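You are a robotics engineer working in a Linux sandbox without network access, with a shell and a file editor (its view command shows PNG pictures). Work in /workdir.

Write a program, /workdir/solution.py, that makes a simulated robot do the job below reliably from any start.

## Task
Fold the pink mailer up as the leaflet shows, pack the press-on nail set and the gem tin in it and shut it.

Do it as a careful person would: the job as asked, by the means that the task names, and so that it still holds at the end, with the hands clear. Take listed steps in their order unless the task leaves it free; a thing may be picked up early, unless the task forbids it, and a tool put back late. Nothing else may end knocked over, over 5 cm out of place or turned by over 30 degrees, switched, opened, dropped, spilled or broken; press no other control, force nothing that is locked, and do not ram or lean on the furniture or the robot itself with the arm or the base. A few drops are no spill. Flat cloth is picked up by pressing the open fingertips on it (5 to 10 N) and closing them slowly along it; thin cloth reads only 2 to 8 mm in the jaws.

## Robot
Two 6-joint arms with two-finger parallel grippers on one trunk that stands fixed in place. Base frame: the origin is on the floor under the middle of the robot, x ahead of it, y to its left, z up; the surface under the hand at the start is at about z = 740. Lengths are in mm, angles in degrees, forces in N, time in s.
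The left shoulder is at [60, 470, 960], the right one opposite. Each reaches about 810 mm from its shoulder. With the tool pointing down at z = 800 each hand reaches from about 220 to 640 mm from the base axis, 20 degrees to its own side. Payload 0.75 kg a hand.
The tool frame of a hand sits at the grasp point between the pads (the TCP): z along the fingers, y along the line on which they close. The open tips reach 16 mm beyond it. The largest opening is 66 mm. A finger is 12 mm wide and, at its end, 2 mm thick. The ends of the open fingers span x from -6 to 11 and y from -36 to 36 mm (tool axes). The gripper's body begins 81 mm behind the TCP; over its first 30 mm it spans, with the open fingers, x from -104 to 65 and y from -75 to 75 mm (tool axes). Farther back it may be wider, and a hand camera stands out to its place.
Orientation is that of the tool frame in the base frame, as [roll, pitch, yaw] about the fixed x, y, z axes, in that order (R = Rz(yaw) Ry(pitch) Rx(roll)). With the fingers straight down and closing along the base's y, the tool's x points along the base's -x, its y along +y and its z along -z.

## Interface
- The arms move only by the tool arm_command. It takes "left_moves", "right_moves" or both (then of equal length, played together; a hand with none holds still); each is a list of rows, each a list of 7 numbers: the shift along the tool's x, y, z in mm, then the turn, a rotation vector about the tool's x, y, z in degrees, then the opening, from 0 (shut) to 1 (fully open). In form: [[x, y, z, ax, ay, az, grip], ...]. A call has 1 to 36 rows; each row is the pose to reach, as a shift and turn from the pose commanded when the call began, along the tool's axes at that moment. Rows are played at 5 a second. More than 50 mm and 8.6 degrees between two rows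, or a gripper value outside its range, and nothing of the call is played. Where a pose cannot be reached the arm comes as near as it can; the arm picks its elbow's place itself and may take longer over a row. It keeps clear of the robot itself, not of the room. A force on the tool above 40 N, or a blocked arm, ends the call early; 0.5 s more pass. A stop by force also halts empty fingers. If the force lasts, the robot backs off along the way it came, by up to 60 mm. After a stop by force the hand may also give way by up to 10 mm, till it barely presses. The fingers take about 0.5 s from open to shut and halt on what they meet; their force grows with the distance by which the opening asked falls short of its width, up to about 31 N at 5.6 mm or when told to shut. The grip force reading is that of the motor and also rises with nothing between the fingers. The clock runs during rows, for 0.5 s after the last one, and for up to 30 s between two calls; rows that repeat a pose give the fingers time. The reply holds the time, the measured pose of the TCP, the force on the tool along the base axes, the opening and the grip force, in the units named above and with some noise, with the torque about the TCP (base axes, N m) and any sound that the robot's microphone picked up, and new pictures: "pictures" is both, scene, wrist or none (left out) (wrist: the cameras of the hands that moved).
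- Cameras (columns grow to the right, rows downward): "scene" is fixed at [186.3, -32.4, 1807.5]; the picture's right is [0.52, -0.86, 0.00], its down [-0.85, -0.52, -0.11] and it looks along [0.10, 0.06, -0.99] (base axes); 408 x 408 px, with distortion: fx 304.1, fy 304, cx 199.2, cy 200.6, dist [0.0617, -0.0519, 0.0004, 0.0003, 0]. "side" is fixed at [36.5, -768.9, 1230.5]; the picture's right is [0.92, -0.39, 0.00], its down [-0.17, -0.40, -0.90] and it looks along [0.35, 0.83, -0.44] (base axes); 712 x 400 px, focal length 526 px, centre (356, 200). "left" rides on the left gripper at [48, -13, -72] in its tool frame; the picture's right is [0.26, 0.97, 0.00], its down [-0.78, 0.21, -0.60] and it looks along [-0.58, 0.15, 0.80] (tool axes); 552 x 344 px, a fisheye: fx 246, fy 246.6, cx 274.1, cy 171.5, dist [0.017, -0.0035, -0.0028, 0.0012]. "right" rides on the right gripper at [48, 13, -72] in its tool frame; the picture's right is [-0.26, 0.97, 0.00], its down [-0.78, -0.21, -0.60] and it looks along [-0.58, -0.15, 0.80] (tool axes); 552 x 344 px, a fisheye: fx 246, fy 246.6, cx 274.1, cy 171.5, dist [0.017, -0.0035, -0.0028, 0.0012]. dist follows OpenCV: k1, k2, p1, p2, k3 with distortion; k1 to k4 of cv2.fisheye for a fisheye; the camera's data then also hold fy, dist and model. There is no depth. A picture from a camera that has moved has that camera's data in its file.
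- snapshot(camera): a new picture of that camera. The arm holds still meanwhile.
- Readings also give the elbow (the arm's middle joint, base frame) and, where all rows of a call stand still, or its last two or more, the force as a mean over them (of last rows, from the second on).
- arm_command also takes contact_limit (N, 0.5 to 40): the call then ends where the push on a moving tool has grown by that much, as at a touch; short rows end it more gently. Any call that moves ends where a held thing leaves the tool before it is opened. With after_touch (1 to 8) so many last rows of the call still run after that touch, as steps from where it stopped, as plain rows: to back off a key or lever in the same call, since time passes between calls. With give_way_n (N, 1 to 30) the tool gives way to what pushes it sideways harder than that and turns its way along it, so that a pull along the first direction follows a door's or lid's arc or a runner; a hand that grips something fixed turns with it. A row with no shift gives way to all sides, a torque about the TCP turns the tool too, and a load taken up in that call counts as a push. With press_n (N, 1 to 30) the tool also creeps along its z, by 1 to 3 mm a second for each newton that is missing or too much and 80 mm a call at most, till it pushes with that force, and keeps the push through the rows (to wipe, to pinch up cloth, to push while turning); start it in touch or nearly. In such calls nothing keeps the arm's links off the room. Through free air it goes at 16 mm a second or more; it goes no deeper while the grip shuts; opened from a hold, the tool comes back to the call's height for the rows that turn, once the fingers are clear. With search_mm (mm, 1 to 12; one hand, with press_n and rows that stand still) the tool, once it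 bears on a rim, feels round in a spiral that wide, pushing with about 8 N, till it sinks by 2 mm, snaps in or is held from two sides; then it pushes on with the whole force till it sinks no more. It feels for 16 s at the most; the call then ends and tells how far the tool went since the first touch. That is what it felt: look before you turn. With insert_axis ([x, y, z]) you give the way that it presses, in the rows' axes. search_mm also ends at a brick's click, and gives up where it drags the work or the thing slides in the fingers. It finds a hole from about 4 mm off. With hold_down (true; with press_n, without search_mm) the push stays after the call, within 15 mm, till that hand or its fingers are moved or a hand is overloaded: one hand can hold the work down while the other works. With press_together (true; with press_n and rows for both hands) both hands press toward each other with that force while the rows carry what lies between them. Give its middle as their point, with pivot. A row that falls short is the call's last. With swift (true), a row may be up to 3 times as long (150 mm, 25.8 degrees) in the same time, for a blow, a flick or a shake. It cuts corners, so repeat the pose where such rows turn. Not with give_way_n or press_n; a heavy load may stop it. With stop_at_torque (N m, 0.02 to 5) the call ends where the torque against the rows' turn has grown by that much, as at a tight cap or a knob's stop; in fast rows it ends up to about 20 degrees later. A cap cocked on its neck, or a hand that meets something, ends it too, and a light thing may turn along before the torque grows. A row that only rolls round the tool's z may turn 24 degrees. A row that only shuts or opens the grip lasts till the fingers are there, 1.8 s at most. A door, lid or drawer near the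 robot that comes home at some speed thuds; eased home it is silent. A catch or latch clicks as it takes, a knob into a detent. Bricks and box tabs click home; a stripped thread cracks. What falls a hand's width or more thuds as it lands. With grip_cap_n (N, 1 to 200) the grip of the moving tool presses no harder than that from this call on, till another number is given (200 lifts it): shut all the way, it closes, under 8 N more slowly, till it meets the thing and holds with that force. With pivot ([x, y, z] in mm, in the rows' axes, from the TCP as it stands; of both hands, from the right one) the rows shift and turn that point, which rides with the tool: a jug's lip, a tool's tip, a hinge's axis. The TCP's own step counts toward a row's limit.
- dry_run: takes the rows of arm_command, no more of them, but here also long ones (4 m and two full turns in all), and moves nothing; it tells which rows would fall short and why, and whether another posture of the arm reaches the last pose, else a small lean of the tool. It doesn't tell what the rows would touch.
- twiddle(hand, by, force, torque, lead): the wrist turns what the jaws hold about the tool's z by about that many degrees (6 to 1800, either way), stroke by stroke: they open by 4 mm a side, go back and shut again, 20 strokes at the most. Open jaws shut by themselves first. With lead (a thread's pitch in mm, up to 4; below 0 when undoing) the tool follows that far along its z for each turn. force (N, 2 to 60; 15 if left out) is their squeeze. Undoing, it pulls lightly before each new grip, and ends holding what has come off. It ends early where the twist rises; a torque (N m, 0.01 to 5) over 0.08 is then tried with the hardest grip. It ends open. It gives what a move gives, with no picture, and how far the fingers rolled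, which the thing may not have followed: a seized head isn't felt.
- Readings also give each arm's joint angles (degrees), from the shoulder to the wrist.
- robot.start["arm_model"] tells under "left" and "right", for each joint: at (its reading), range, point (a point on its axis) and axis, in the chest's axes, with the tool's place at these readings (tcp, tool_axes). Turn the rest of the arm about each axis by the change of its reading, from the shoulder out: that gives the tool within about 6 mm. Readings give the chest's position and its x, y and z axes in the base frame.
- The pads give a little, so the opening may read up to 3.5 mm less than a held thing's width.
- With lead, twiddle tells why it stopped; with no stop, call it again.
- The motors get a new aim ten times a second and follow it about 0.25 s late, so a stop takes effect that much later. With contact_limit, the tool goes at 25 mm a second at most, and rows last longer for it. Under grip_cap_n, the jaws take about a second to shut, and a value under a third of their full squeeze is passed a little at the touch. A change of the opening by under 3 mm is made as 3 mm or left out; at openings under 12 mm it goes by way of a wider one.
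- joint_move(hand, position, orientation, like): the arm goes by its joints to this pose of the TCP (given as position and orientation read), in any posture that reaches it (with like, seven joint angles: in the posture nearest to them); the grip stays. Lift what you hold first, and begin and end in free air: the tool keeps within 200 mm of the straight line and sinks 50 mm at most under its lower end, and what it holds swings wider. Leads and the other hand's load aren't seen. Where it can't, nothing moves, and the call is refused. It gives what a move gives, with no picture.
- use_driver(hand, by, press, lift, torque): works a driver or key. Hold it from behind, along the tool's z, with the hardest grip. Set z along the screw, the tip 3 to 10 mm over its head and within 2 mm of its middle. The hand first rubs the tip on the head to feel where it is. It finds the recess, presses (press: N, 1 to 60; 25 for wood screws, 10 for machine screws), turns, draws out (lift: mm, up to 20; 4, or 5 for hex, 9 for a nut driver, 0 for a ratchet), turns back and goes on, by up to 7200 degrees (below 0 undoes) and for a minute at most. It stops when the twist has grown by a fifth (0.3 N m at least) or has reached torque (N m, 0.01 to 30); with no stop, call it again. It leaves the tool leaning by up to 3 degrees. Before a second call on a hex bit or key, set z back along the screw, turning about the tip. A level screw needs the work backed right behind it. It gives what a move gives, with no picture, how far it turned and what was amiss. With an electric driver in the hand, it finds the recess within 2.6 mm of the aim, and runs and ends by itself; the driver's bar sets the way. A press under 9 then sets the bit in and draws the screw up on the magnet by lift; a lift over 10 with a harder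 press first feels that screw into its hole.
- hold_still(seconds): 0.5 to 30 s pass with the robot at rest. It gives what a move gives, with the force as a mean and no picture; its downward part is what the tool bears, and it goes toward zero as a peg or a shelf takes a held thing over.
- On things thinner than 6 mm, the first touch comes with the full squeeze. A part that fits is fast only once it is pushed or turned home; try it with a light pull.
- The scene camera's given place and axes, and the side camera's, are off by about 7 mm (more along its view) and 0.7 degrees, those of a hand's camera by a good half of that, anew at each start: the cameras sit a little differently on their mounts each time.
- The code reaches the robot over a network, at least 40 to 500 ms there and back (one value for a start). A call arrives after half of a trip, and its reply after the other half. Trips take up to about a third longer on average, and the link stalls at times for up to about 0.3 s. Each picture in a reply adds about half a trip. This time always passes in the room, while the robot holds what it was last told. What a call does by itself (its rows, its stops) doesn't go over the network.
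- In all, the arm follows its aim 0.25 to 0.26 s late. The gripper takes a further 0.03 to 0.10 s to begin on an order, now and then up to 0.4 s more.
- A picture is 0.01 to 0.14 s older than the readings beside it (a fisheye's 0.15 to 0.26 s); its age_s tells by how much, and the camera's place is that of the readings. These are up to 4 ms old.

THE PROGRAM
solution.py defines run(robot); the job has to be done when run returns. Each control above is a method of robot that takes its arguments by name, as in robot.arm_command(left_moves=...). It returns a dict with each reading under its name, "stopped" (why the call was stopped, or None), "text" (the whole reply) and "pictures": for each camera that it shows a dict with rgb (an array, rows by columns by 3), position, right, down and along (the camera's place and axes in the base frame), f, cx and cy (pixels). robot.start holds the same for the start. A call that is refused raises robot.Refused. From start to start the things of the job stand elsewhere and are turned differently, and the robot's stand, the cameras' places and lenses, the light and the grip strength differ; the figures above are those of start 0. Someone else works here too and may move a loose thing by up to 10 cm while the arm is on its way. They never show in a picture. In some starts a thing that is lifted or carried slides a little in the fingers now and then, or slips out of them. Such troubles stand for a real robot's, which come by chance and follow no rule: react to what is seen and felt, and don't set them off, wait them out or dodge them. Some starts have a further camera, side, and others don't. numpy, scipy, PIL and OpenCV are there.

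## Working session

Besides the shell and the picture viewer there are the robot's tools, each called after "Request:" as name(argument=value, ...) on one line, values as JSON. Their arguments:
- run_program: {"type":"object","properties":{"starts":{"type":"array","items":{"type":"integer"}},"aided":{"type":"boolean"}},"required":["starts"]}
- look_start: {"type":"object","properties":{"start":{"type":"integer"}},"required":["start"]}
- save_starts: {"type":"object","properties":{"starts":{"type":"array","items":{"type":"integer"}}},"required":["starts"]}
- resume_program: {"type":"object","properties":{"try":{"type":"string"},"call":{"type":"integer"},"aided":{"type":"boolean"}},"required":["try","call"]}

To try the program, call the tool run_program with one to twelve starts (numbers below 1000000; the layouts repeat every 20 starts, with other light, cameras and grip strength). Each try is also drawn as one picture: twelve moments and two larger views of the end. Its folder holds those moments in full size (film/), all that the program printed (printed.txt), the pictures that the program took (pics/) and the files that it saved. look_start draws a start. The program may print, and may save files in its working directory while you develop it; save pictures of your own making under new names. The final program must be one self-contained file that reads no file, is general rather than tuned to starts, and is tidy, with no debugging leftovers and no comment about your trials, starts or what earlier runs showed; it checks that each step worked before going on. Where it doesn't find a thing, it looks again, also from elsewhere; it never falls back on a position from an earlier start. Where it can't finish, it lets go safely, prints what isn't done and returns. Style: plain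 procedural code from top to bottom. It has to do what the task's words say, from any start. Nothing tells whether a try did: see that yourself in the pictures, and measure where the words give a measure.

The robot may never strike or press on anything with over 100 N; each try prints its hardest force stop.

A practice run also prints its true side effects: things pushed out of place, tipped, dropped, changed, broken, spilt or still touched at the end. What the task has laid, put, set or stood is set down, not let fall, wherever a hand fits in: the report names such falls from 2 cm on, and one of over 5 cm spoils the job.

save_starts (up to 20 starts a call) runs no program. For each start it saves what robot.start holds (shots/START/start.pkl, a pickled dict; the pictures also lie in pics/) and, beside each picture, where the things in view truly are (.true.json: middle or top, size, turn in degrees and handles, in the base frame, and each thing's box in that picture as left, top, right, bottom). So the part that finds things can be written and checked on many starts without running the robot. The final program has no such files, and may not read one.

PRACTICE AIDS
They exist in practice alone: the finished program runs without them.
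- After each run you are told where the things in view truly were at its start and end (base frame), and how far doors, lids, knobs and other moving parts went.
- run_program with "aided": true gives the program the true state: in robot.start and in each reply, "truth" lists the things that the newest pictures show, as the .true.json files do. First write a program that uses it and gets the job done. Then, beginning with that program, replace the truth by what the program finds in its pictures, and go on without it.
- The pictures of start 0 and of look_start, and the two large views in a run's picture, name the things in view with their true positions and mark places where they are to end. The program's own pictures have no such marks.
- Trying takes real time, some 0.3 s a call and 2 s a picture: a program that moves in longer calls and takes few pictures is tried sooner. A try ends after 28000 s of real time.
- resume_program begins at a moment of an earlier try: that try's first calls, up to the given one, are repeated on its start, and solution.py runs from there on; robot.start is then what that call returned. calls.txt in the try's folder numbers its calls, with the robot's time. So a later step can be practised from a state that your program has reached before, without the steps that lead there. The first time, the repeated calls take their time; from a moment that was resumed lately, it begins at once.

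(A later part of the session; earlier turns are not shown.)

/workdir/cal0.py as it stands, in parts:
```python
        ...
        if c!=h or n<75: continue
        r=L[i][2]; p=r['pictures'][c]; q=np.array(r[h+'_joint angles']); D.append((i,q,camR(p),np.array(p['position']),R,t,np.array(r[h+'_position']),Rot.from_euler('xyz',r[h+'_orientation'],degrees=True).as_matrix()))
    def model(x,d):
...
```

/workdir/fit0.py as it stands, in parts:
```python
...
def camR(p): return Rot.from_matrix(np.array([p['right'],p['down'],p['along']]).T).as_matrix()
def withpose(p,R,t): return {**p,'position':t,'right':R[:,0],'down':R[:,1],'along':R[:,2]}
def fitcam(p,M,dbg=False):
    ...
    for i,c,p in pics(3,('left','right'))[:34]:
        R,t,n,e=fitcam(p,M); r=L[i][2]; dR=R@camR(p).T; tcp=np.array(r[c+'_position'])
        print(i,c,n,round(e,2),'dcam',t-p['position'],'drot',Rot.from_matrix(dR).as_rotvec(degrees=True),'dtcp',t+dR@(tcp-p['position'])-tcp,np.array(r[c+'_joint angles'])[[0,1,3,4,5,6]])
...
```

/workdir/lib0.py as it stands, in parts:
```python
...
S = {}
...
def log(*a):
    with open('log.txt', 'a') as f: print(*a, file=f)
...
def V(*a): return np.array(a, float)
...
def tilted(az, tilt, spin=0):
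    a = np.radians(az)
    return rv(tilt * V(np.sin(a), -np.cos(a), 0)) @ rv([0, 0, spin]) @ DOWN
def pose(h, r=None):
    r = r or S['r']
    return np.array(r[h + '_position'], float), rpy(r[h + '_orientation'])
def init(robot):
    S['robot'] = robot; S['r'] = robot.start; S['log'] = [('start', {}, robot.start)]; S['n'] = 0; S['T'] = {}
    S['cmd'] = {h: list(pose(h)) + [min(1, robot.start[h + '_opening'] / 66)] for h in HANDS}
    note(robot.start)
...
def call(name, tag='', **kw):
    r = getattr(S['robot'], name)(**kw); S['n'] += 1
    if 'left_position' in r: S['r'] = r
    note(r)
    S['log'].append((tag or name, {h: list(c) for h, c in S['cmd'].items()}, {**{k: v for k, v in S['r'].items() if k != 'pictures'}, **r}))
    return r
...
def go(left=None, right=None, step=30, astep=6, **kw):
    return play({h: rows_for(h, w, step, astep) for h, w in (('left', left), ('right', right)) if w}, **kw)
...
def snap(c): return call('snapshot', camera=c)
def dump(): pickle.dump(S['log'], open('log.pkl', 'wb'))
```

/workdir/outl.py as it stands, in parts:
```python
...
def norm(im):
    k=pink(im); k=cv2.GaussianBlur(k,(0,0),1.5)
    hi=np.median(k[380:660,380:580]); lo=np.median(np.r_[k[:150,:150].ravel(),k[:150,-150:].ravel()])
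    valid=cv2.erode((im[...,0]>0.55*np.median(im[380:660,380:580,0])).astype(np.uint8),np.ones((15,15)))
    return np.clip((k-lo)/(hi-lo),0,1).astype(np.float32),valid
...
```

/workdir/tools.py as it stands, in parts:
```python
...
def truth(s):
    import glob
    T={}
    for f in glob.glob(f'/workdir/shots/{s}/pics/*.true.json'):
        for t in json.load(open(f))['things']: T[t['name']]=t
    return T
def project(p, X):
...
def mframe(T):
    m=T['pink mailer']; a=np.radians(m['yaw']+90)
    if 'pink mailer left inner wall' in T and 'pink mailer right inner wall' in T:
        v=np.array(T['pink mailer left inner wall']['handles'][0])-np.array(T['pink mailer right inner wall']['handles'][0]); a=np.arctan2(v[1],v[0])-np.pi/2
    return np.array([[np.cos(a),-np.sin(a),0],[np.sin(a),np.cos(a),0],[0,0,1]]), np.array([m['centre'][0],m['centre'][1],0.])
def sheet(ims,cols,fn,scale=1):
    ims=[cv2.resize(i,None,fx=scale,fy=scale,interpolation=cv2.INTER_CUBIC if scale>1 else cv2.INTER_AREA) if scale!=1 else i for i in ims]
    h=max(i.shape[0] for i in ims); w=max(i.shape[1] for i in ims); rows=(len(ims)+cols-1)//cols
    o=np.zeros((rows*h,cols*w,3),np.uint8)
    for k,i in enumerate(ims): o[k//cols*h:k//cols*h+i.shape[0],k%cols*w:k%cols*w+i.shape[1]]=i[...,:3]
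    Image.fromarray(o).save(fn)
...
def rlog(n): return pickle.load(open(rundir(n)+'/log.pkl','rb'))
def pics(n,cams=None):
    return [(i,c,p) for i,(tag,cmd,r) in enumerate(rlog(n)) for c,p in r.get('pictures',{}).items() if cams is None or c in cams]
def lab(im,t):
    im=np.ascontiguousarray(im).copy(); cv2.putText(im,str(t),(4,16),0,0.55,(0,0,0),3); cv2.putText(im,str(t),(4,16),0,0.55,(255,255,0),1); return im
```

Request:
run_program(starts=[18])

```text
start 18: the program ran to its end; ended at 26 s after 18 calls; force stops 0; side effects: none; picture: runs/004_start18/film.png
truly, at the start (base frame, mm): pink mailer middle [347.0, 48.0, 741.0], turned -82.0 degrees; press-on nail set middle [299.0, -318.0, 748.0], turned -120.0 degrees; pink mailer inside top [351.0, 49.0, 743.0], turned -82.0 degrees; gem tin middle [313.0, 308.0, 748.0], turned -62.0 degrees; pink mailer right inner wall middle [373.0, -133.0, 741.0], turned to -0.0 degrees (shut 90.0, open 0.0); pink mailer right wall top middle [369.0, -101.0, 741.0], turned to -0.0 degrees (shut 90.0, open 0.0); pink mailer right outer wall middle [364.0, -69.0, 741.0], turned to -0.0 degrees (shut 90.0, open 0.0); pink mailer right front ear middle [284.0, -70.0, 741.0], turned to -0.0 degrees (shut 90.0, open 0.0); pink mailer right back ear middle [441.0, -47.0, 741.0], turned to 0.0 degrees (shut 90.0, open 0.0); pink mailer left wall top middle [325.0, 197.0, 741.0], turned to -0.0 degrees (shut 90.0, open 0.0); pink mailer left inner wall middle [321.0, 229.0, 741.0], turned to -0.0 degrees (shut 90.0, open 0.0); pink mailer left outer wall middle [330.0, 165.0, 741.0], turned to -0.0 degrees (shut 90.0, open 0.0); pink mailer left back ear middle [410.0, 166.0, 741.0], turned to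 0.0 degrees (shut 90.0, open 0.0); pink mailer right lid wing middle [520.0, -26.0, 741.0], turned to 0.0 degrees (shut 90.0, open 0.0); pink mailer left front ear middle [253.0, 143.0, 741.0], turned to -0.0 degrees (shut 90.0, open 0.0); pink mailer left lid wing middle [492.0, 169.0, 741.0], turned to 0.0 degrees (shut 90.0, open 0.0)
truly, at the end (base frame, mm): pink mailer middle [347.0, 48.0, 741.0], turned -82.0 degrees; press-on nail set middle [299.0, -318.0, 748.0], turned -120.0 degrees; pink mailer inside top [351.0, 49.0, 743.0], turned -82.0 degrees; gem tin middle [313.0, 308.0, 748.0], turned -62.0 degrees; pink mailer right outer wall middle [364.0, -69.0, 741.0], turned to -0.0 degrees (shut 90.0, open 0.0); pink mailer right front ear middle [284.0, -70.0, 741.0], turned to -0.0 degrees (shut 90.0, open 0.0); pink mailer right wall top middle [369.0, -101.0, 741.0], turned to -0.0 degrees (shut 90.0, open 0.0); pink mailer right inner wall middle [373.0, -133.0, 741.0], turned to -0.0 degrees (shut 90.0, open 0.0); pink mailer front wall middle [267.0, 37.0, 741.0], turned to 0.0 degrees (shut 90.0, open 0.0); pink mailer right back ear middle [441.0, -47.0, 741.0], turned to 0.0 degrees (shut 90.0, open 0.0); pink mailer left outer wall middle [330.0, 165.0, 741.0], turned to -0.0 degrees (shut 90.0, open 0.0); pink mailer left wall top middle [325.0, 197.0, 741.0], turned to -0.0 degrees (shut 90.0, open 0.0); pink mailer left front ear middle [253.0, 143.0, 741.0], turned to -0.0 degrees (shut 90.0, open 0.0); pink mailer left back ear middle [410.0, 166.0, 741.0], turned to 0.0 degrees (shut 90.0, open 0.0); pink mailer back wall middle [427.0, 60.0, 741.0], turned to -0.0 degrees (shut 90.0, open 0.0); pink mailer left inner wall middle [321.0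, 229.0, 741.0], turned to -0.0 degrees (shut 90.0, open 0.0)
truly, parts that move: pink mailer right inner wall turns from 90 (shut) to 0 (open) degrees: -0 at the start, -0 to -0 on the way, -0 at the end; pink mailer right wall top turns from 90 (shut) to 0 (open) degrees: -0 at the start, -0 to -0 on the way, -0 at the end; pink mailer right outer wall turns from 90 (shut) to 0 (open) degrees: -0 at the start, -0 to -0 on the way, -0 at the end; pink mailer right front ear turns from 90 (shut) to 0 (open) degrees: -0 at the start, -0 to -0 on the way, -0 at the end; pink mailer right back ear turns from 90 (shut) to 0 (open) degrees: 0 at the start, 0 to 0 on the way, 0 at the end; pink mailer left wall top turns from 90 (shut) to 0 (open) degrees: -0 at the start, -0 to -0 on the way, -0 at the end; pink mailer left inner wall turns from 90 (shut) to 0 (open) degrees: -0 at the start, -0 to -0 on the way, -0 at the end; pink mailer left outer wall turns from 90 (shut) to 0 (open) degrees: -0 at the start, -0 to -0 on the way, -0 at the end
```

```bash
cd /workdir; python3 -c "
from tools import *
P=pics(4)[4:]
sheet([lab(np.clip(255*(p['rgb']/255.)**0.6,0,255).astype(np.uint8),(i,c)) for i,c,p in P],3,'v/a.png',1)
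"
```

```text
(no output)
```

View /workdir/v/a.png

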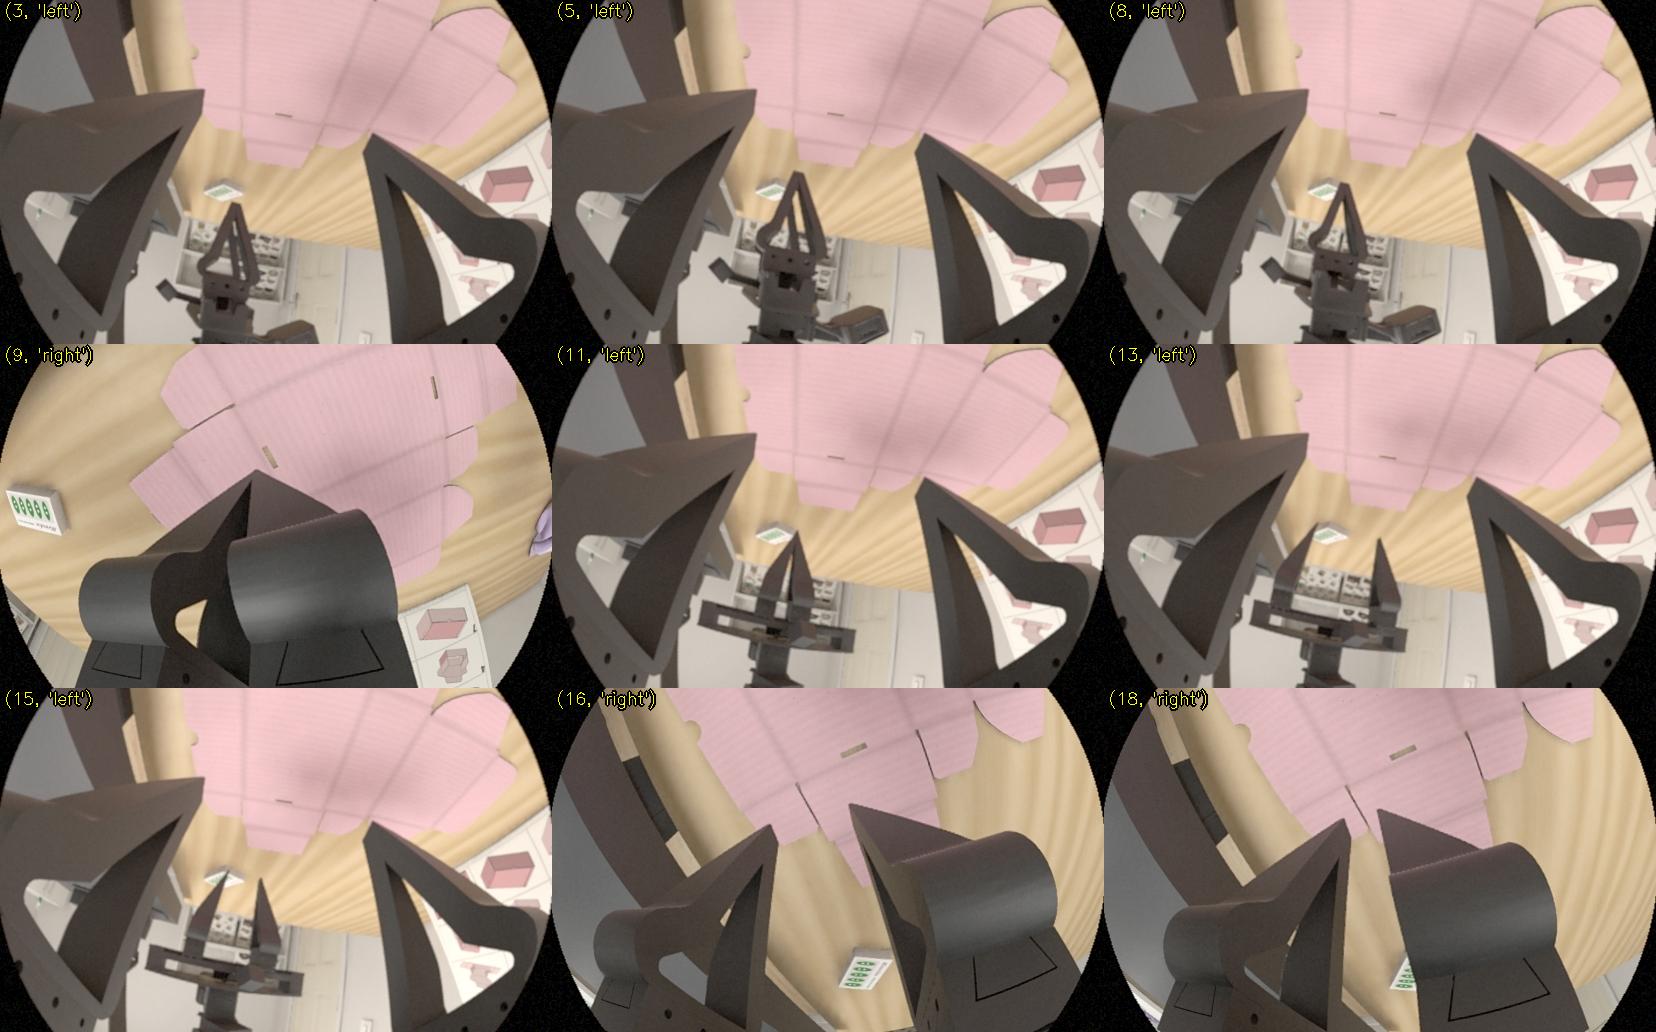

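```bash
cd /workdir; cat > g.py <<'E'
from fit0 import *; from kin import *
np.set_printoptions(precision=1,suppress=True,linewidth=200)
def rv(v): return Rot.from_rotvec(v,degrees=True).as_matrix()
L=rlog(4); M=mframe(truth(18))
def gam(a): return np.clip(255*(a/255.)**0.6,0,255).astype(np.uint8)
def plane(p,o,ex,ey,xr,yr,res):
    xs=np.arange(xr[0],xr[1],res); ys=np.arange(yr[0],yr[1],res)
    X=o+xs[None,:,None]*ex+ys[:,None,None]*ey; uv=project(p,X).astype(np.float32)
    im=gam(cv2.remap(p['rgb'],uv[...,0],uv[...,1],cv2.INTER_CUBIC))
    for x in range(-200,200,20):
        c=int((x-xr[0])/res); cv2.line(im,(c,0),(c,im.shape[0]),(0,255,0) if x==0 else (0,120,255),1); cv2.putText(im,str(x),(c+1,10),0,.33,(255,255,0))
    for y in range(-300,200,20):
        c=int((y-yr[0])/res); cv2.line(im,(0,c),(im.shape[1],c),(0,255,0) if y==0 else (0,120,255),1); cv2.putText(im,str(y),(1,c-1),0,.33,(255,255,0))
    return im
ims=[]
for i,ax,off in ((5,0,35),(11,1,0),(13,1,0)):
    r=L[i][2]; p=r['pictures']['left']; R,t,n,e=fitcam(p,M); p=withpose(p,R,t)
    P,Q,_,_=fk('right',np.array(r['right_joint angles'])+[-0.03,0,0,0,1.78,-3.27,1.72]); B=rv([.34,.74,-.78]); P=B@(P-[350,0,740])+[350,0,740]+[-5.8,-5.5,4.8]; Q=B@Q
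    ims.append(plane(p,P+Q[:,1]*off,Q[:,ax],Q[:,2],(-110,100),(-170,35),0.4))
sheet(ims,3,'v/a.png')
ims=[]
for i,h,off in ((3,'left',(-9.1,-2.4,5.2)),(9,'right',(0,5.6,3.5)),(16,'right',(0,5.6,3.5)),(18,'right',(0,5.6,3.5))):
    r=L[i][2]; p=r['pictures'][h]; P=np.array(r[h+'_position']); Q=Rot.from_euler('xyz',r[h+'_orientation'],degrees=True).as_matrix()
    print(h,Q.T@(p['position']-P),Q.T@camR(p)*100,r[h+'_opening'])
    p=withpose(p,camR(p),p['position']+Q@off); o=r[h+'_opening']/2
    im=cv2.resize(gam(p['rgb']),None,fx=3,fy=3,interpolation=cv2.INTER_CUBIC)
    for s in (1,-1):
        uv=project(p,P+np.array([[6,s*o,16],[-6,s*o,16],[-6,s*(o+2),16],[6,s*(o+2),16]])@Q.T); cv2.polylines(im,[((uv+.5)*3*16).astype(np.int32)],True,(0,255,0),1,cv2.LINE_AA,4)
    ims.append(im[200:540,520:1220])
sheet(ims,2,'v/b.png')
E
python3 g.py
```

```text
left [ 48.4 -13.1 -70.9] [[ 25.4 -77.4 -58. ]
 [ 96.7  20.4  15. ]
 [  0.2 -59.9  80.1]] 66.1
right [ 48.6  12.7 -73.2] [[-25.7 -77.6 -57.7]
 [ 96.7 -20.5 -15.4]
 [  0.1 -59.7  80.2]] 0.0
right [ 48.5  12.5 -73.3] [[-25.7 -77.6 -57.7]
 [ 96.6 -20.6 -15.3]
 [  0.  -59.7  80.2]] 32.5
right [ 48.3  12.5 -73.1] [[-25.6 -77.5 -57.8]
 [ 96.7 -20.5 -15.3]
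 [  0.  -59.8  80.2]] 13.6
```

View /workdir/v/a.png

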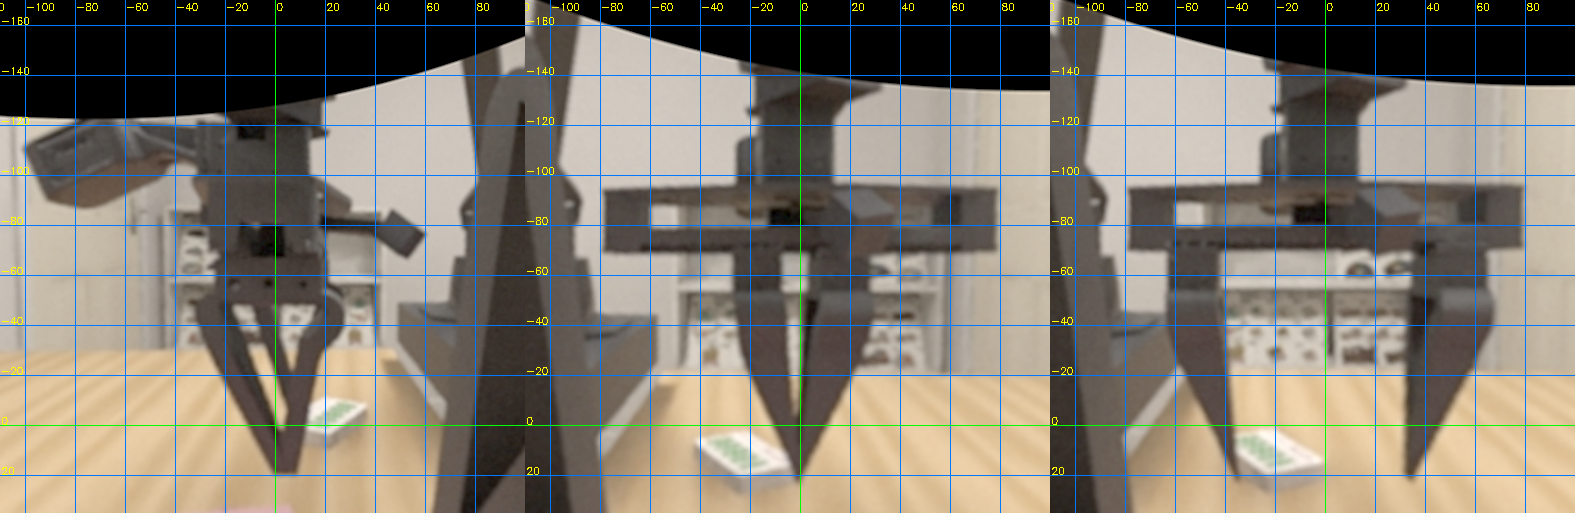

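View /workdir/v/b.png

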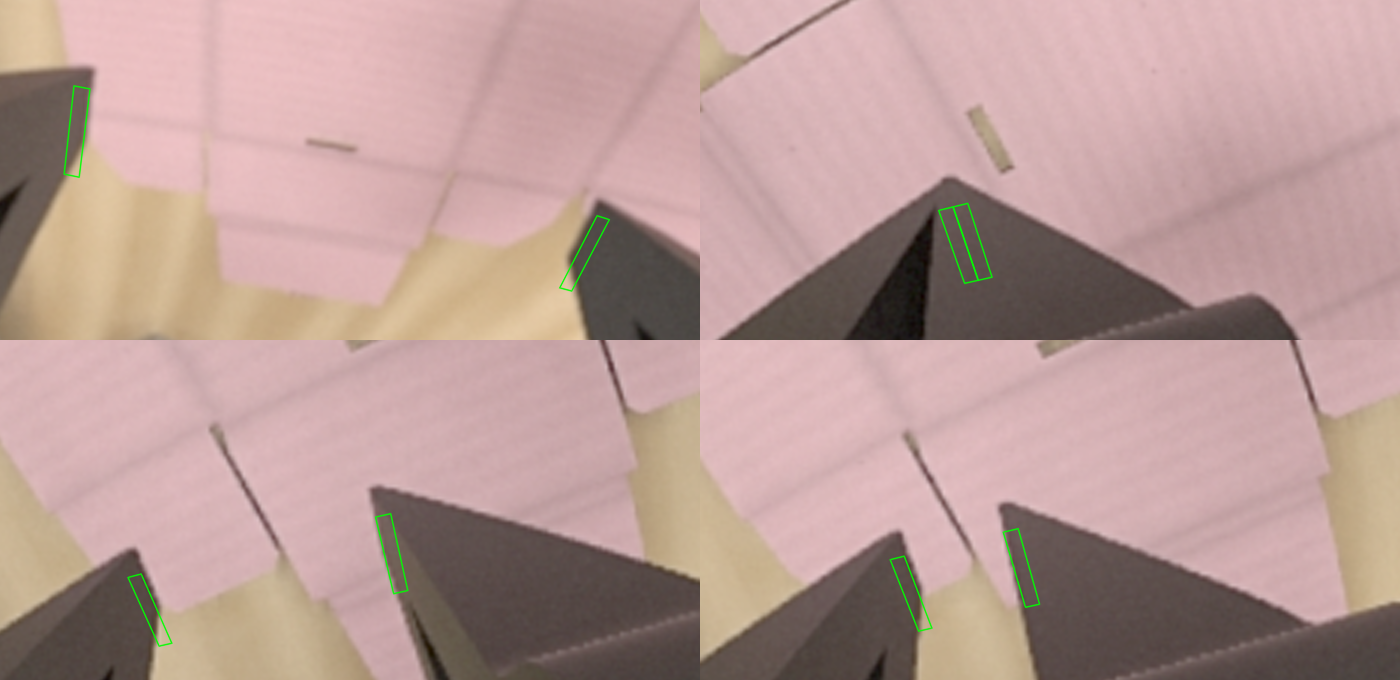

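```bash
cd /workdir; cat > lib1.py <<'E'
def Ry(a): c,s=np.cos(a),np.sin(a); return np.array([[c,0,s],[0,1,0],[-s,0,c]])
def Rz(a): c,s=np.cos(a),np.sin(a); return np.array([[c,-s,0],[s,c,0],[0,0,1]])
SG={'right':1,'left':-1}
def fk(h,q):
    s=SG[h]; q=np.radians(q); sh=np.array([60,-470*s,960.2])
    A=Rz(s*q[0]); B=A@Ry(q[1]); el=sh+B@[59.55,0,300]; C=B@Ry(q[2]); w=el+C@[0,0,300]; R=C@Rz(s*q[3])@Ry(q[4])@Rz(s*q[5])
    return w+R@[0,0,199.75],R
def ik(h,p,R):
    s=SG[h]; w=np.asarray(p,float)-R@[0,0,199.75]-[60,-470*s,960.2]
    a=np.arctan2(w[1],w[0]); r=np.hypot(w[0],w[1]); d=np.linalg.norm(w); L1=np.hypot(59.55,300); L2=300; off=np.arctan2(59.55,300)
    e=np.arccos(np.clip((d*d-L1*L1-L2*L2)/(2*L1*L2),-1,1)); q3=e+off
    q1=np.arctan2(r,w[2])-np.arctan2(L2*np.sin(e),L1+L2*np.cos(e))-off
    M=(Rz(a)@Ry(q1+q3)).T@R
    return np.degrees([s*a,q1,q3,s*np.arctan2(M[1,2],M[0,2]),np.arccos(np.clip(M[2,2],-1,1)),s*np.arctan2(M[2,1],-M[2,0])])
CAL={'right':(V(-0.03,0,0,1.78,-3.27,1.72),V(.34,.74,-.78),V(-5.8,-5.5,4.8)),'left':(V(-0.2,-0.3,-0.31,1.33,0.57,-0.34),V(-.43,.22,.02),V(-.3,.5,1))}
C0=V(350,0,740)
def to_true(h,p,R):
    dq,br,bt=CAL[h]; p,R=fk(h,ik(h,p,R)+dq); B=rv(br); return B@(p-C0)+C0+bt,B@R
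def to_read(h,p,R):
    dq,br,bt=CAL[h]; B=rv(br); return fk(h,ik(h,B.T@(p-C0-bt)+C0,B.T@R)-dq)
def setM(x,y,a): S['M']=(rv([0,0,a]),V(x,y,740))
def W(h,p,R,g,f=0,n=None):
    """tip of finger f (-1, 0, 1) at p in the mailer frame"""
    MR,Mt=S['M']; R=MR@R; p=MR@V(*p)+Mt-R@V(4,f*g*33,16)
    p,R=to_read(h,p,R); q=ik(h,p,R)
    if q[4]<15 or q[2]<35 or abs(q[5])>170 or abs(q[3])>170 or q[1]>68: log('WARN',h,q)
    return (p,R,g)+((n,) if n else ())
def tip(h,f=0):
    MR,Mt=S['M']; p,R=to_true(h,*pose(h)); return MR.T@(p+R@V(4,f*S['r'][h+'_opening']/2,16)-Mt)
def angles():
    ks=['front wall','back wall','lid','tuck flap']+[a+' '+b for a in ('left','right') for b in ('outer wall','wall top','inner wall','front ear','back ear','lid wing')]
    seen={t['name'] for t in S['r'].get('truth',[])}
    return ' '.join('%s=%.0f'%(''.join(w[0] for w in k.split()),S['T']['pink mailer '+k]['now']) for k in ks if 'pink mailer '+k in S['T'] and abs(S['T']['pink mailer '+k]['now'])>0.5)
def st(tag='',fl=0,fr=0):
    r=S['r']; m=S['T'].get('pink mailer',{})
    log(S['n'],tag,'L',tip('left',fl),V(*r['left_force']),'R',tip('right',fr),V(*r['right_force']),'|',angles(),'|',m.get('centre'),m.get('yaw'),m.get('tilt'),[l for l in r['text'].split('\n') if 'sound' in l or 'heard' in l])
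def look(*cams):
    for c in cams or ('side','scene'): snap(c)
E
cat > e4.py <<'E'
def run(robot):
    init(robot); setM(347,48,8.2)
    RL=tilted(-90,20,0)
    go(left=[W('left',(0,0,60),RL,0)],right=[W('right',(25,-230,60),tilted(90,30),1,-1)])
    go(left=[W('left',(0,0,-10),RL,0)],step=15); st('hold')
    for t,push in ((30,10),(50,10),(0,10)):
        R=tilted(90,t)
        go(right=[W('right',(25,-228,30),R,1,-1)])
        go(right=[W('right',(25,-228,-8),R,1,-1)],step=10); look('side','right'); st('down',0,-1)
        go(right=[W('right',(25,-212+push,-6),R,1,-1)],step=5); look('side','right'); st('push',0,-1)
        for a in (10,20,35):
            go(right=[W('right',(25,-154-58*np.cos(np.radians(a))+push,58*np.sin(np.radians(a))),R,1,-1)],step=4); look('side','right'); st('arc %d'%a,0,-1)
        go(right=[W('right',(25,-240,40),R,1,-1)]); look('side'); st('away',0,-1)
    dump()
E
cat lib0.py lib1.py e4.py > solution.py
```

```text
(no output)
```

Request:
run_program(starts=[18], aided=true)

```text
start 18: the program ran to its end; ended at 61 s after 56 calls; force stops 0; side effects: order box is still touched; picture: runs/005_start18/film.png
truly, at the start (base frame, mm): pink mailer middle [347.0, 48.0, 741.0], turned -82.0 degrees; press-on nail set middle [299.0, -318.0, 748.0], turned -120.0 degrees; pink mailer inside top [351.0, 49.0, 743.0], turned -82.0 degrees; gem tin middle [313.0, 308.0, 748.0], turned -62.0 degrees; pink mailer right inner wall middle [373.0, -133.0, 741.0], turned to -0.0 degrees (shut 90.0, open 0.0); pink mailer right wall top middle [369.0, -101.0, 741.0], turned to -0.0 degrees (shut 90.0, open 0.0); pink mailer right outer wall middle [364.0, -69.0, 741.0], turned to -0.0 degrees (shut 90.0, open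 0.0); pink mailer right front ear middle [284.0, -70.0, 741.0], turned to -0.0 degrees (shut 90.0, open 0.0); pink mailer right back ear middle [441.0, -47.0, 741.0], turned to 0.0 degrees (shut 90.0, open 0.0); pink mailer left wall top middle [325.0, 197.0, 741.0], turned to -0.0 degrees (shut 90.0, open 0.0); pink mailer left inner wall middle [321.0, 229.0, 741.0], turned to -0.0 degrees (shut 90.0, open 0.0); pink mailer left outer wall middle [330.0, 165.0, 741.0], turned to -0.0 degrees (shut 90.0, open 0.0); pink mailer left back ear middle [410.0, 166.0, 741.0], turned to 0.0 degrees (shut 90.0, open 0.0); pink mailer right lid wing middle [520.0, -26.0, 741.0], turned to 0.0 degrees (shut 90.0, open 0.0); pink mailer left front ear middle [253.0, 143.0, 741.0], turned to -0.0 degrees (shut 90.0, open 0.0); pink mailer left lid wing middle [492.0, 169.0, 741.0], turned to 0.0 degrees (shut 90.0, open 0.0)
truly, at the end (base frame, mm): pink mailer middle [353.0, 47.0, 741.0], turned -79.0 degrees; press-on nail set middle [299.0, -318.0, 748.0], turned -120.0 degrees; pink mailer inside top [357.0, 47.0, 743.0], turned -79.0 degrees; gem tin middle [313.0, 308.0, 748.0], turned -62.0 degrees; pink mailer right inner wall middle [387.0, -133.0, 742.0], turned to 0.1 degrees (shut 90.0, open 0.0); pink mailer right wall top middle [381.0, -102.0, 742.0], turned to 0.2 degrees (shut 90.0, open 0.0); pink mailer back wall middle [433.0, 61.0, 741.0], turned to 0.0 degrees (shut 90.0, open 0.0); pink mailer front wall middle [274.0, 32.0, 742.0], turned to 0.0 degrees (shut 90.0, open 0.0); pink mailer right outer wall middle [375.0, -69.0, 741.0], turned to 0.0 degrees (shut 90.0, open 0.0); pink mailer left outer wall middle [332.0, 163.0, 742.0], turned to 0.0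 degrees (shut 90.0, open 0.0); pink mailer right back ear middle [451.0, -44.0, 742.0], turned to 0.0 degrees (shut 90.0, open 0.0); pink mailer left back ear middle [412.0, 167.0, 742.0], turned to 0.0 degrees (shut 90.0, open 0.0); pink mailer left front ear middle [255.0, 138.0, 742.0], turned to 0.0 degrees (shut 90.0, open 0.0); pink mailer right front ear middle [295.0, -74.0, 742.0], turned to 0.0 degrees (shut 90.0, open 0.0); pink mailer left wall top middle [326.0, 195.0, 742.0], turned to -0.0 degrees (shut 90.0, open 0.0); pink mailer lid middle [511.0, 76.0, 741.0], turned to -0.0 degrees (shut 90.0, open 0.0)
truly, parts that move: pink mailer right inner wall turns from 90 (shut) to 0 (open) degrees: -0 at the start, -0.5 to 10.5 on the way, 0.1 at the end; pink mailer right wall top turns from 90 (shut) to 0 (open) degrees: -0 at the start, -0.6 to 9.8 on the way, 0.2 at the end; pink mailer right outer wall turns from 90 (shut) to 0 (open) degrees: -0 at the start, -0 to 1.7 on the way, 0 at the end; pink mailer right front ear turns from 90 (shut) to 0 (open) degrees: -0 at the start, -0 to -0 on the way, 0 at the end; pink mailer right back ear turns from 90 (shut) to 0 (open) degrees: 0 at the start, 0 to 0 on the way, 0 at the end; pink mailer left wall top turns from 90 (shut) to 0 (open) degrees: -0 at the start, -0 to -0 on the way, -0 at the end; pink mailer left inner wall turns from 90 (shut) to 0 (open) degrees: -0 at the start, -0 to -0 on the way, -0 at the end; pink mailer left outer wall turns from 90 (shut) to 0 (open) degrees: -0 at the start, -0 to -0 on the way, 0 at the end
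```

```bash
cd /workdir; cut -c1-220 runs/005*/log.txt;  python3 -c "
from tools import *
P=pics(5,['right'])[1:]
sheet([lab(p['rgb'],i) for i,c,p in P],5,'v/a.png',.6)
"
```

```text
2 hold L [ 5.3 -5.1  5.2] [-8.2 11.1 21.8] R [  26.8 -198.9   80.3] [-0.2  1.2  3.8] |  | [349.0, 45.0, 741.0] -82.0 0 []
6 down L [ 5.7 -5.6  5.1] [-6.4  8.1 16.9] R [  29.2 -226.4    2.8] [-6.5 -6.2 14. ] |  | [350.0, 44.0, 741.0] -82.0 0 []
9 push L [ 5.8 -6.1  5.2] [-5.1  6.6 17.1] R [  36.3 -217.9    2.9] [ -8.9 -15.1  16. ] |  | [350.0, 44.0, 741.0] -81.0 0 []
12 arc 10 L [ 5.7 -6.2  5.4] [-5.7  9.5 18.9] R [  34.1 -217.5    3. ] [ 4.5 -5.  -4.4] |  | [350.0, 44.0, 741.0] -81.0 0 []
15 arc 20 L [ 5.7 -6.2  5.4] [-5.5  8.4 18.4] R [  32.7 -217.1    9.3] [ 4.4 -5.9 -5.9] | row=2 rwt=2 riw=1 | [350.0, 44.0, 741.0] -81.0 0 []
18 arc 35 L [ 5.7 -6.2  5.4] [-5.6  6.9 18.6] R [  32.7 -214.1   22.9] [ 0.7 -9.7 -4.2] | rwt=10 riw=10 | [350.0, 44.0, 741.0] -81.0 0 []
20 away L [ 5.8 -6.4  5.4] [-5.   7.7 16.5] R [  25.3 -238.4   36. ] [ 8.6  4.7 -5.4] |  | [350.0, 44.0, 741.0] -81.0 0 []
24 down L [ 6.  -6.6  5.3] [-4.5  6.8 16.1] R [  23.3 -224.3    3.1] [-11.2  -8.4  17.9] |  | [350.0, 43.0, 741.0] -81.0 0 []
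27 push L [ 6.  -6.7  5.3] [-4.4  7.2 17.5] R [  40.9 -218.1    3.2] [ -4.  -11.9  10.9] |  | [350.0, 43.0, 741.0] -81.0 0 []
30 arc 10 L [ 5.9 -6.7  5.4] [-5.6  6.5 17.6] R [  36.3 -218.     2.8] [ 5.8 -4.  -5.5] |  | [350.0, 43.0, 741.0] -81.0 0 []
33 arc 20 L [ 5.9 -6.7  5.4] [-3.7  7.3 18. ] R [  35.5 -217.6   10.3] [ 8.3 -5.3 -6.7] | rwt=3 riw=3 | [350.0, 43.0, 741.0] -81.0 0 []
36 arc 35 L [ 6.3 -6.5  5.4] [-5.   6.2 16.3] R [  36.6 -214.1   24.6] [ 4.7 -8.7 -4.9] | rwt=9 riw=10 | [350.0, 44.0, 741.0] -81.0 0 []
38 away L [ 6.2 -6.7  5.4] [-4.6  7.  16.2] R [  25.2 -236.5   34.4] [ 6.5  3.8 -5.1] | row=1 rwt=-1 | [350.0, 43.0, 741.0] -81.0 0 []
42 down L [ 6.5 -6.7  5.5] [-3.6  4.7 16.5] R [  25.9 -226.6    5. ] [-11.8 -10.8  17.4] |  | [351.0, 43.0, 741.0] -81.0 0 []
45 push L [ 9.  -5.6  5.2] [-3.8  6.2 15.9] R [  34.4 -217.5    5.8] [-11.6 -20.6  17.9] |  | [353.0, 47.0, 741.0] -79.0 0 []
48 arc 10 L [ 8.9 -5.8  5.3] [-2.8  7.  16.7] R [  25.  -203.7    5.7] [-1.7 -2.3 -2.5] |  | [353.0, 47.0, 741.0] -79.0 0 []
51 arc 20 L [ 8.9 -5.8  5.3] [-2.9  6.5 16.3] R [  21.9 -203.6    9.2] [ 0.4 -1.4 -6.4] |  | [353.0, 47.0, 741.0] -79.0 0 []
54 arc 35 L [ 8.8 -5.9  5.3] [-3.3  6.2 16.1] R [  23.1 -197.7   22.2] [ 1.1  0.5 -5.3] |  | [353.0, 47.0, 741.0] -79.0 0 []
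56 away L [ 8.8 -5.9  5.3] [-2.9  6.4 16.1] R [  25.2 -239.6   33.6] [ 7.6  8.3 -4. ] |  | [353.0, 47.0, 741.0] -79.0 0 []
```

View /workdir/v/a.png

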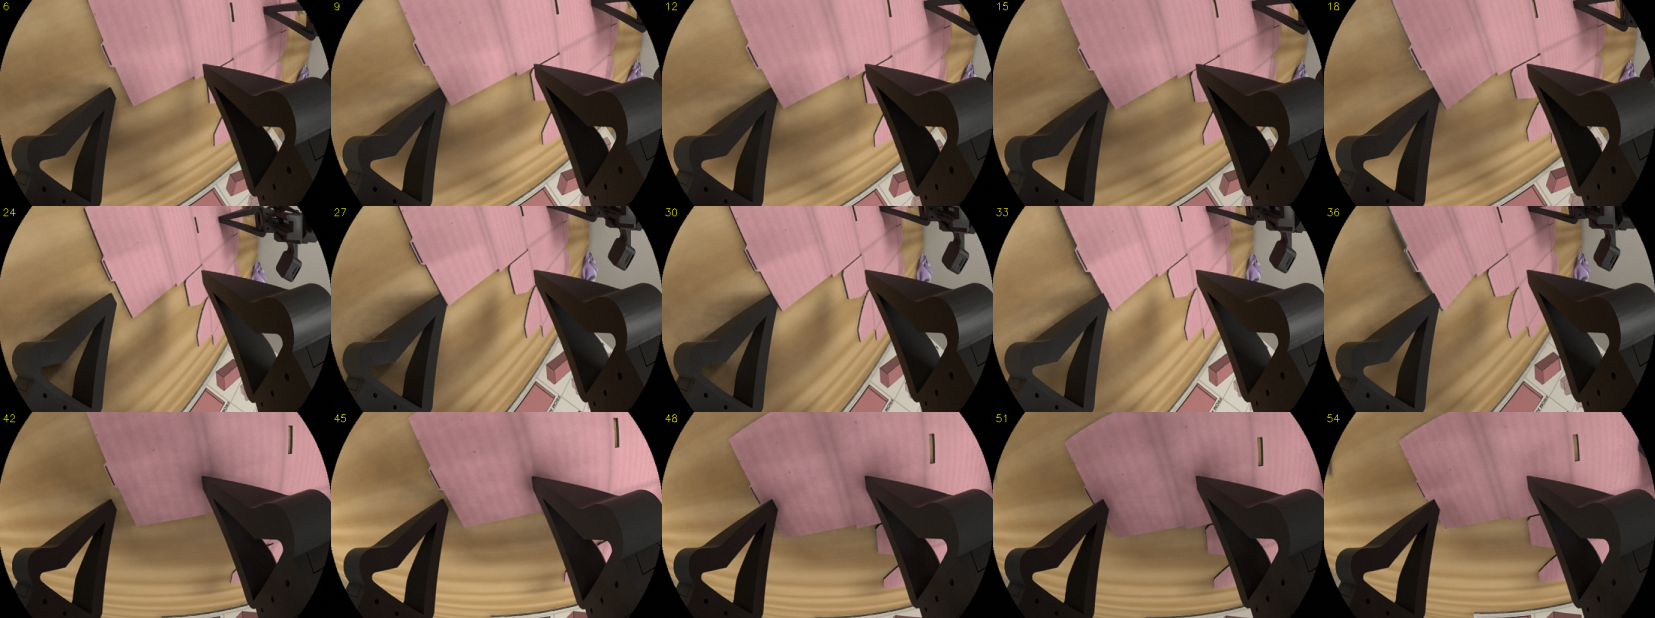

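```bash
cd /workdir; cat > e5.py <<'E'
def sync():
    look('scene'); m=S['T']['pink mailer']; a=m['yaw']+90
    setM(m['centre'][0],m['centre'][1],a)
def run(robot):
    init(robot); setM(347,48,8.2)
    RL=tilted(-90,20,0); RR=tilted(90,20,0)
    go(left=[W('left',(20,75,60),RL,0)],right=[W('right',(20,-75,60),RR,0)])
    go(left=[W('left',(20,75,-4),RL,0)],right=[W('right',(20,-75,-4),RR,0)],step=15); st('press')
    setM(375,0,0)
    go(left=[W('left',(20,75,-4),RL,0)],right=[W('right',(20,-75,-4),RR,0)],step=8); look(); st('dragged')
    go(left=[W('left',(20,75,40),RL,0)],right=[W('right',(20,-75,40),RR,0)],step=15); sync(); st('up')
    R=tilted(90,35)
    go(left=[W('left',(-75,60,40),RL,0)],right=[W('right',(-78,-150,40),R,0)])
    go(left=[W('left',(-75,60,-6),RL,0)],step=15); sync(); st('hold')
    go(right=[W('right',(-78,-148,-3),R,0)],step=10)
    go(right=[W('right',(-78,-123,-3),R,0)],step=5); look('right'); st('push')
    def arc(a,r): a=np.radians(a); return W('right',(-78,-85-r*np.cos(a),1.5+r*np.sin(a)),R,0)
    go(right=[arc(20,38),arc(40,38),arc(60,34)],step=5); look('side','right'); st('arc60')
    for a in (60,90,120,150,175):
        go(right=[arc(b,30) for b in range(40,a,15)]+[arc(a,30)],step=8); look('side','right'); st('to %d'%a)
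        go(right=[arc(b,34) for b in range(a,25,-15)]+[W('right',(-78,-140,20),R,0)],step=12); look('side','right'); st('back')
    for i in range(3):
        call('hold_still',seconds=15); look('side','right'); st('wait')
    dump()
E
cat lib0.py lib1.py e5.py > solution.py
```

```text
(no output)
```

Request:
run_program(starts=[18], aided=true)

```text
start 18: the program ran to its end; ended at 116 s after 55 calls; force stops 0; side effects: order box front is still touched; picture: runs/006_start18/film.png
truly, at the start (base frame, mm): pink mailer middle [347.0, 48.0, 741.0], turned -82.0 degrees; press-on nail set middle [299.0, -318.0, 748.0], turned -120.0 degrees; pink mailer inside top [351.0, 49.0, 743.0], turned -82.0 degrees; gem tin middle [313.0, 308.0, 748.0], turned -62.0 degrees; pink mailer right inner wall middle [373.0, -133.0, 741.0], turned to -0.0 degrees (shut 90.0, open 0.0); pink mailer right wall top middle [369.0, -101.0, 741.0], turned to -0.0 degrees (shut 90.0, open 0.0); pink mailer right outer wall middle [364.0, -69.0, 741.0], turned to -0.0 degrees (shut 90.0, open 0.0); pink mailer right front ear middle [284.0, -70.0, 741.0], turned to -0.0 degrees (shut 90.0, open 0.0); pink mailer right back ear middle [441.0, -47.0, 741.0], turned to 0.0 degrees (shut 90.0, open 0.0); pink mailer left wall top middle [325.0, 197.0, 741.0], turned to -0.0 degrees (shut 90.0, open 0.0); pink mailer left inner wall middle [321.0, 229.0, 741.0], turned to -0.0 degrees (shut 90.0, open 0.0); pink mailer left outer wall middle [330.0, 165.0, 741.0], turned to -0.0 degrees (shut 90.0, open 0.0); pink mailer left back ear middle [410.0, 166.0, 741.0], turned to 0.0 degrees (shut 90.0, open 0.0); pink mailer right lid wing middle [520.0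, -26.0, 741.0], turned to 0.0 degrees (shut 90.0, open 0.0); pink mailer left front ear middle [253.0, 143.0, 741.0], turned to -0.0 degrees (shut 90.0, open 0.0); pink mailer left lid wing middle [492.0, 169.0, 741.0], turned to 0.0 degrees (shut 90.0, open 0.0)
truly, at the end (base frame, mm): pink mailer middle [366.0, 16.0, 742.0], turned -86.0 degrees; press-on nail set middle [299.0, -318.0, 748.0], turned -120.0 degrees; pink mailer inside top [370.0, 17.0, 743.0], turned -86.0 degrees; gem tin middle [313.0, 308.0, 748.0], turned -62.0 degrees; pink mailer right front ear middle [294.0, -96.0, 742.0], turned to 0.9 degrees (shut 90.0, open 0.0); pink mailer left front ear middle [279.0, 118.0, 742.0], turned to 0.0 degrees (shut 90.0, open 0.0); pink mailer front wall middle [286.0, 11.0, 741.0], turned to -0.0 degrees (shut 90.0, open 0.0); pink mailer right wall top middle [377.0, -134.0, 742.0], turned to -0.0 degrees (shut 90.0, open 0.0); pink mailer right outer wall middle [374.0, -101.0, 742.0], turned to 0.0 degrees (shut 90.0, open 0.0); pink mailer left outer wall middle [358.0, 134.0, 742.0], turned to 0.0 degrees (shut 90.0, open 0.0); pink mailer right inner wall middle [379.0, -166.0, 742.0], turned to -0.0 degrees (shut 90.0, open 0.0); pink mailer left wall top middle [356.0, 167.0, 742.0], turned to -0.0 degrees (shut 90.0, open 0.0); pink mailer left inner wall middle [353.0, 199.0, 742.0], turned to -0.0 degrees (shut 90.0, open 0.0); pink mailer left back ear middle [438.0, 129.0, 742.0], turned to 0.0 degrees (shut 90.0, open 0.0); pink mailer right back ear middle [453.0, -85.0, 742.0], turned to 0.0 degrees (shut 90.0, open 0.0); pink mailer back wall middle [447.0, 22.0, 742.0], turned to -0.0 degrees (shut 90.0, open 0.0)
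truly, parts that move: pink mailer right inner wall turns from 90 (shut) to 0 (open) degrees: -0 at the start, -0 to -0 on the way, -0 at the end; pink mailer right wall top turns from 90 (shut) to 0 (open) degrees: -0 at the start, -0 to -0 on the way, -0 at the end; pink mailer right outer wall turns from 90 (shut) to 0 (open) degrees: -0 at the start, -0 to 0.1 on the way, 0 at the end; pink mailer right front ear turns from 90 (shut) to 0 (open) degrees: -0 at the start, -0 to 0.9 on the way, 0.9 at the end; pink mailer right back ear turns from 90 (shut) to 0 (open) degrees: 0 at the start, 0 to 0 on the way, 0 at the end; pink mailer left wall top turns from 90 (shut) to 0 (open) degrees: -0 at the start, -0 to -0 on the way, -0 at the end; pink mailer left inner wall turns from 90 (shut) to 0 (open) degrees: -0 at the start, -0 to -0 on the way, -0 at the end; pink mailer left outer wall turns from 90 (shut) to 0 (open) degrees: -0 at the start, -0 to -0 on the way, 0 at the end
```

```bash
cd /workdir; cut -c1-220 runs/006*/log.txt;  python3 -c "
from tools import *
P=pics(6,['right'])[1:]
sheet([lab(p['rgb'],i) for i,c,p in P],5,'v/a.png',.6)
"
```

```text
2 press L [22.9 72.4  5. ] [-6.1  6.1 14.2] R [ 24.2 -76.2   6.1] [ -7.3 -10.6  10.9] |  | [347.0, 48.0, 741.0] -82.0 0 []
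5 dragged L [23.8 75.4  5.6] [-8.1  9.4 12.1] R [ 17.7 -60.5   5.8] [3.1 7.3 5.6] |  | [365.0, 19.0, 741.0] -86.0 0 []
7 up L [34.4 57.4 28.8] [ 2.5 -1.9 -5.5] R [ 22.9 -93.9  32.1] [ 6.7  7.2 -5.2] |  | [364.0, 19.0, 741.0] -86.0 0 []
10 hold L [-70.4  59.6   4.8] [-2.7  5.5 16.8] R [ -77.5 -145.9   39.5] [ 4.8  6.  -4. ] |  | [365.0, 17.0, 742.0] -86.0 0 []
13 push L [-69.9  59.4   4.9] [-2.2  5.9 13.7] R [ -64.8 -134.4    3.7] [ -4.8 -18.   15.6] |  | [365.0, 18.0, 742.0] -86.0 0 []
16 arc60 L [-69.9  59.3   4.9] [-3.   6.5 14.5] R [ -79.  -105.8   24.9] [ 0.6 -1.5 -5.8] | rfe=1 | [366.0, 18.0, 742.0] -86.0 0 []
19 to 60 L [-69.9  59.    5. ] [-2.7  6.  14.6] R [ -76.7 -102.    27.2] [-3.4 -4.3 -0.2] | rfe=1 | [366.0, 18.0, 742.0] -86.0 0 []
22 back L [-69.9  58.9   5. ] [-2.5  5.7 14.4] R [ -77.4 -136.9   17. ] [ 5.1  5.2 -5.1] | rfe=1 | [366.0, 18.0, 742.0] -86.0 0 []
25 to 90 L [-69.9  58.8   5. ] [-2.2  5.1 13.6] R [-76.  -87.4  33.5] [-3.5 -6.   2.6] | rfe=1 | [366.0, 18.0, 742.0] -86.0 0 []
28 back L [-69.8  58.7   5. ] [-2.   5.4 14.9] R [ -77.1 -136.5   16.3] [ 5.1  5.8 -5.8] | rfe=1 | [366.0, 18.0, 742.0] -86.0 0 []
31 to 120 L [-69.8  58.6   5. ] [-2.4  4.3 13.2] R [-76.  -72.   30.5] [-4.  -6.8  3.6] | rfe=1 | [366.0, 18.0, 742.0] -86.0 0 []
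34 back L [-69.7  58.5   5. ] [-1.8  4.2 13.5] R [ -78.  -137.1   17.3] [ 4.7  5.8 -6.5] | rfe=1 | [366.0, 18.0, 742.0] -86.0 0 []
37 to 150 L [-69.5  58.2   5. ] [-2.5  6.1 13.7] R [-76.4 -61.2  19.8] [-3.4 -4.7  4.9] | rfe=1 | [366.0, 17.0, 742.0] -86.0 0 []
40 back L [-69.5  58.1   5. ] [-2.9  4.4 13. ] R [ -78.5 -137.7   17.3] [ 4.   5.7 -5.7] | rfe=1 | [366.0, 17.0, 742.0] -86.0 0 []
43 to 175 L [-69.4  58.    5. ] [-1.4  4.6 13.6] R [-75.4 -56.    7.4] [-3.9 -5.7  5.8] | rfe=1 | [366.0, 17.0, 742.0] -86.0 0 []
46 back L [-69.4  57.9   5. ] [-1.5  4.  12.8] R [ -77.9 -136.7   16.4] [ 5.   5.1 -5.2] | rfe=1 | [366.0, 17.0, 742.0] -86.0 0 []
49 wait L [-69.4  57.7   5. ] [-1.8  3.  12.2] R [ -78.2 -137.6   17.8] [ 3.1  2.2 -3.7] | rfe=1 | [366.0, 17.0, 742.0] -86.0 0 []
52 wait L [-69.3  57.5   5. ] [-0.8  4.4 12.5] R [ -77.8 -137.5   19. ] [ 1.5  1.8 -2.6] | rfe=1 | [366.0, 17.0, 742.0] -86.0 0 []
55 wait L [-69.3  57.3   5. ] [-0.6  3.9 11.4] R [ -77.3 -137.4   19.6] [ 0.6  0.8 -2.2] | rfe=1 | [366.0, 16.0, 742.0] -86.0 0 []
```

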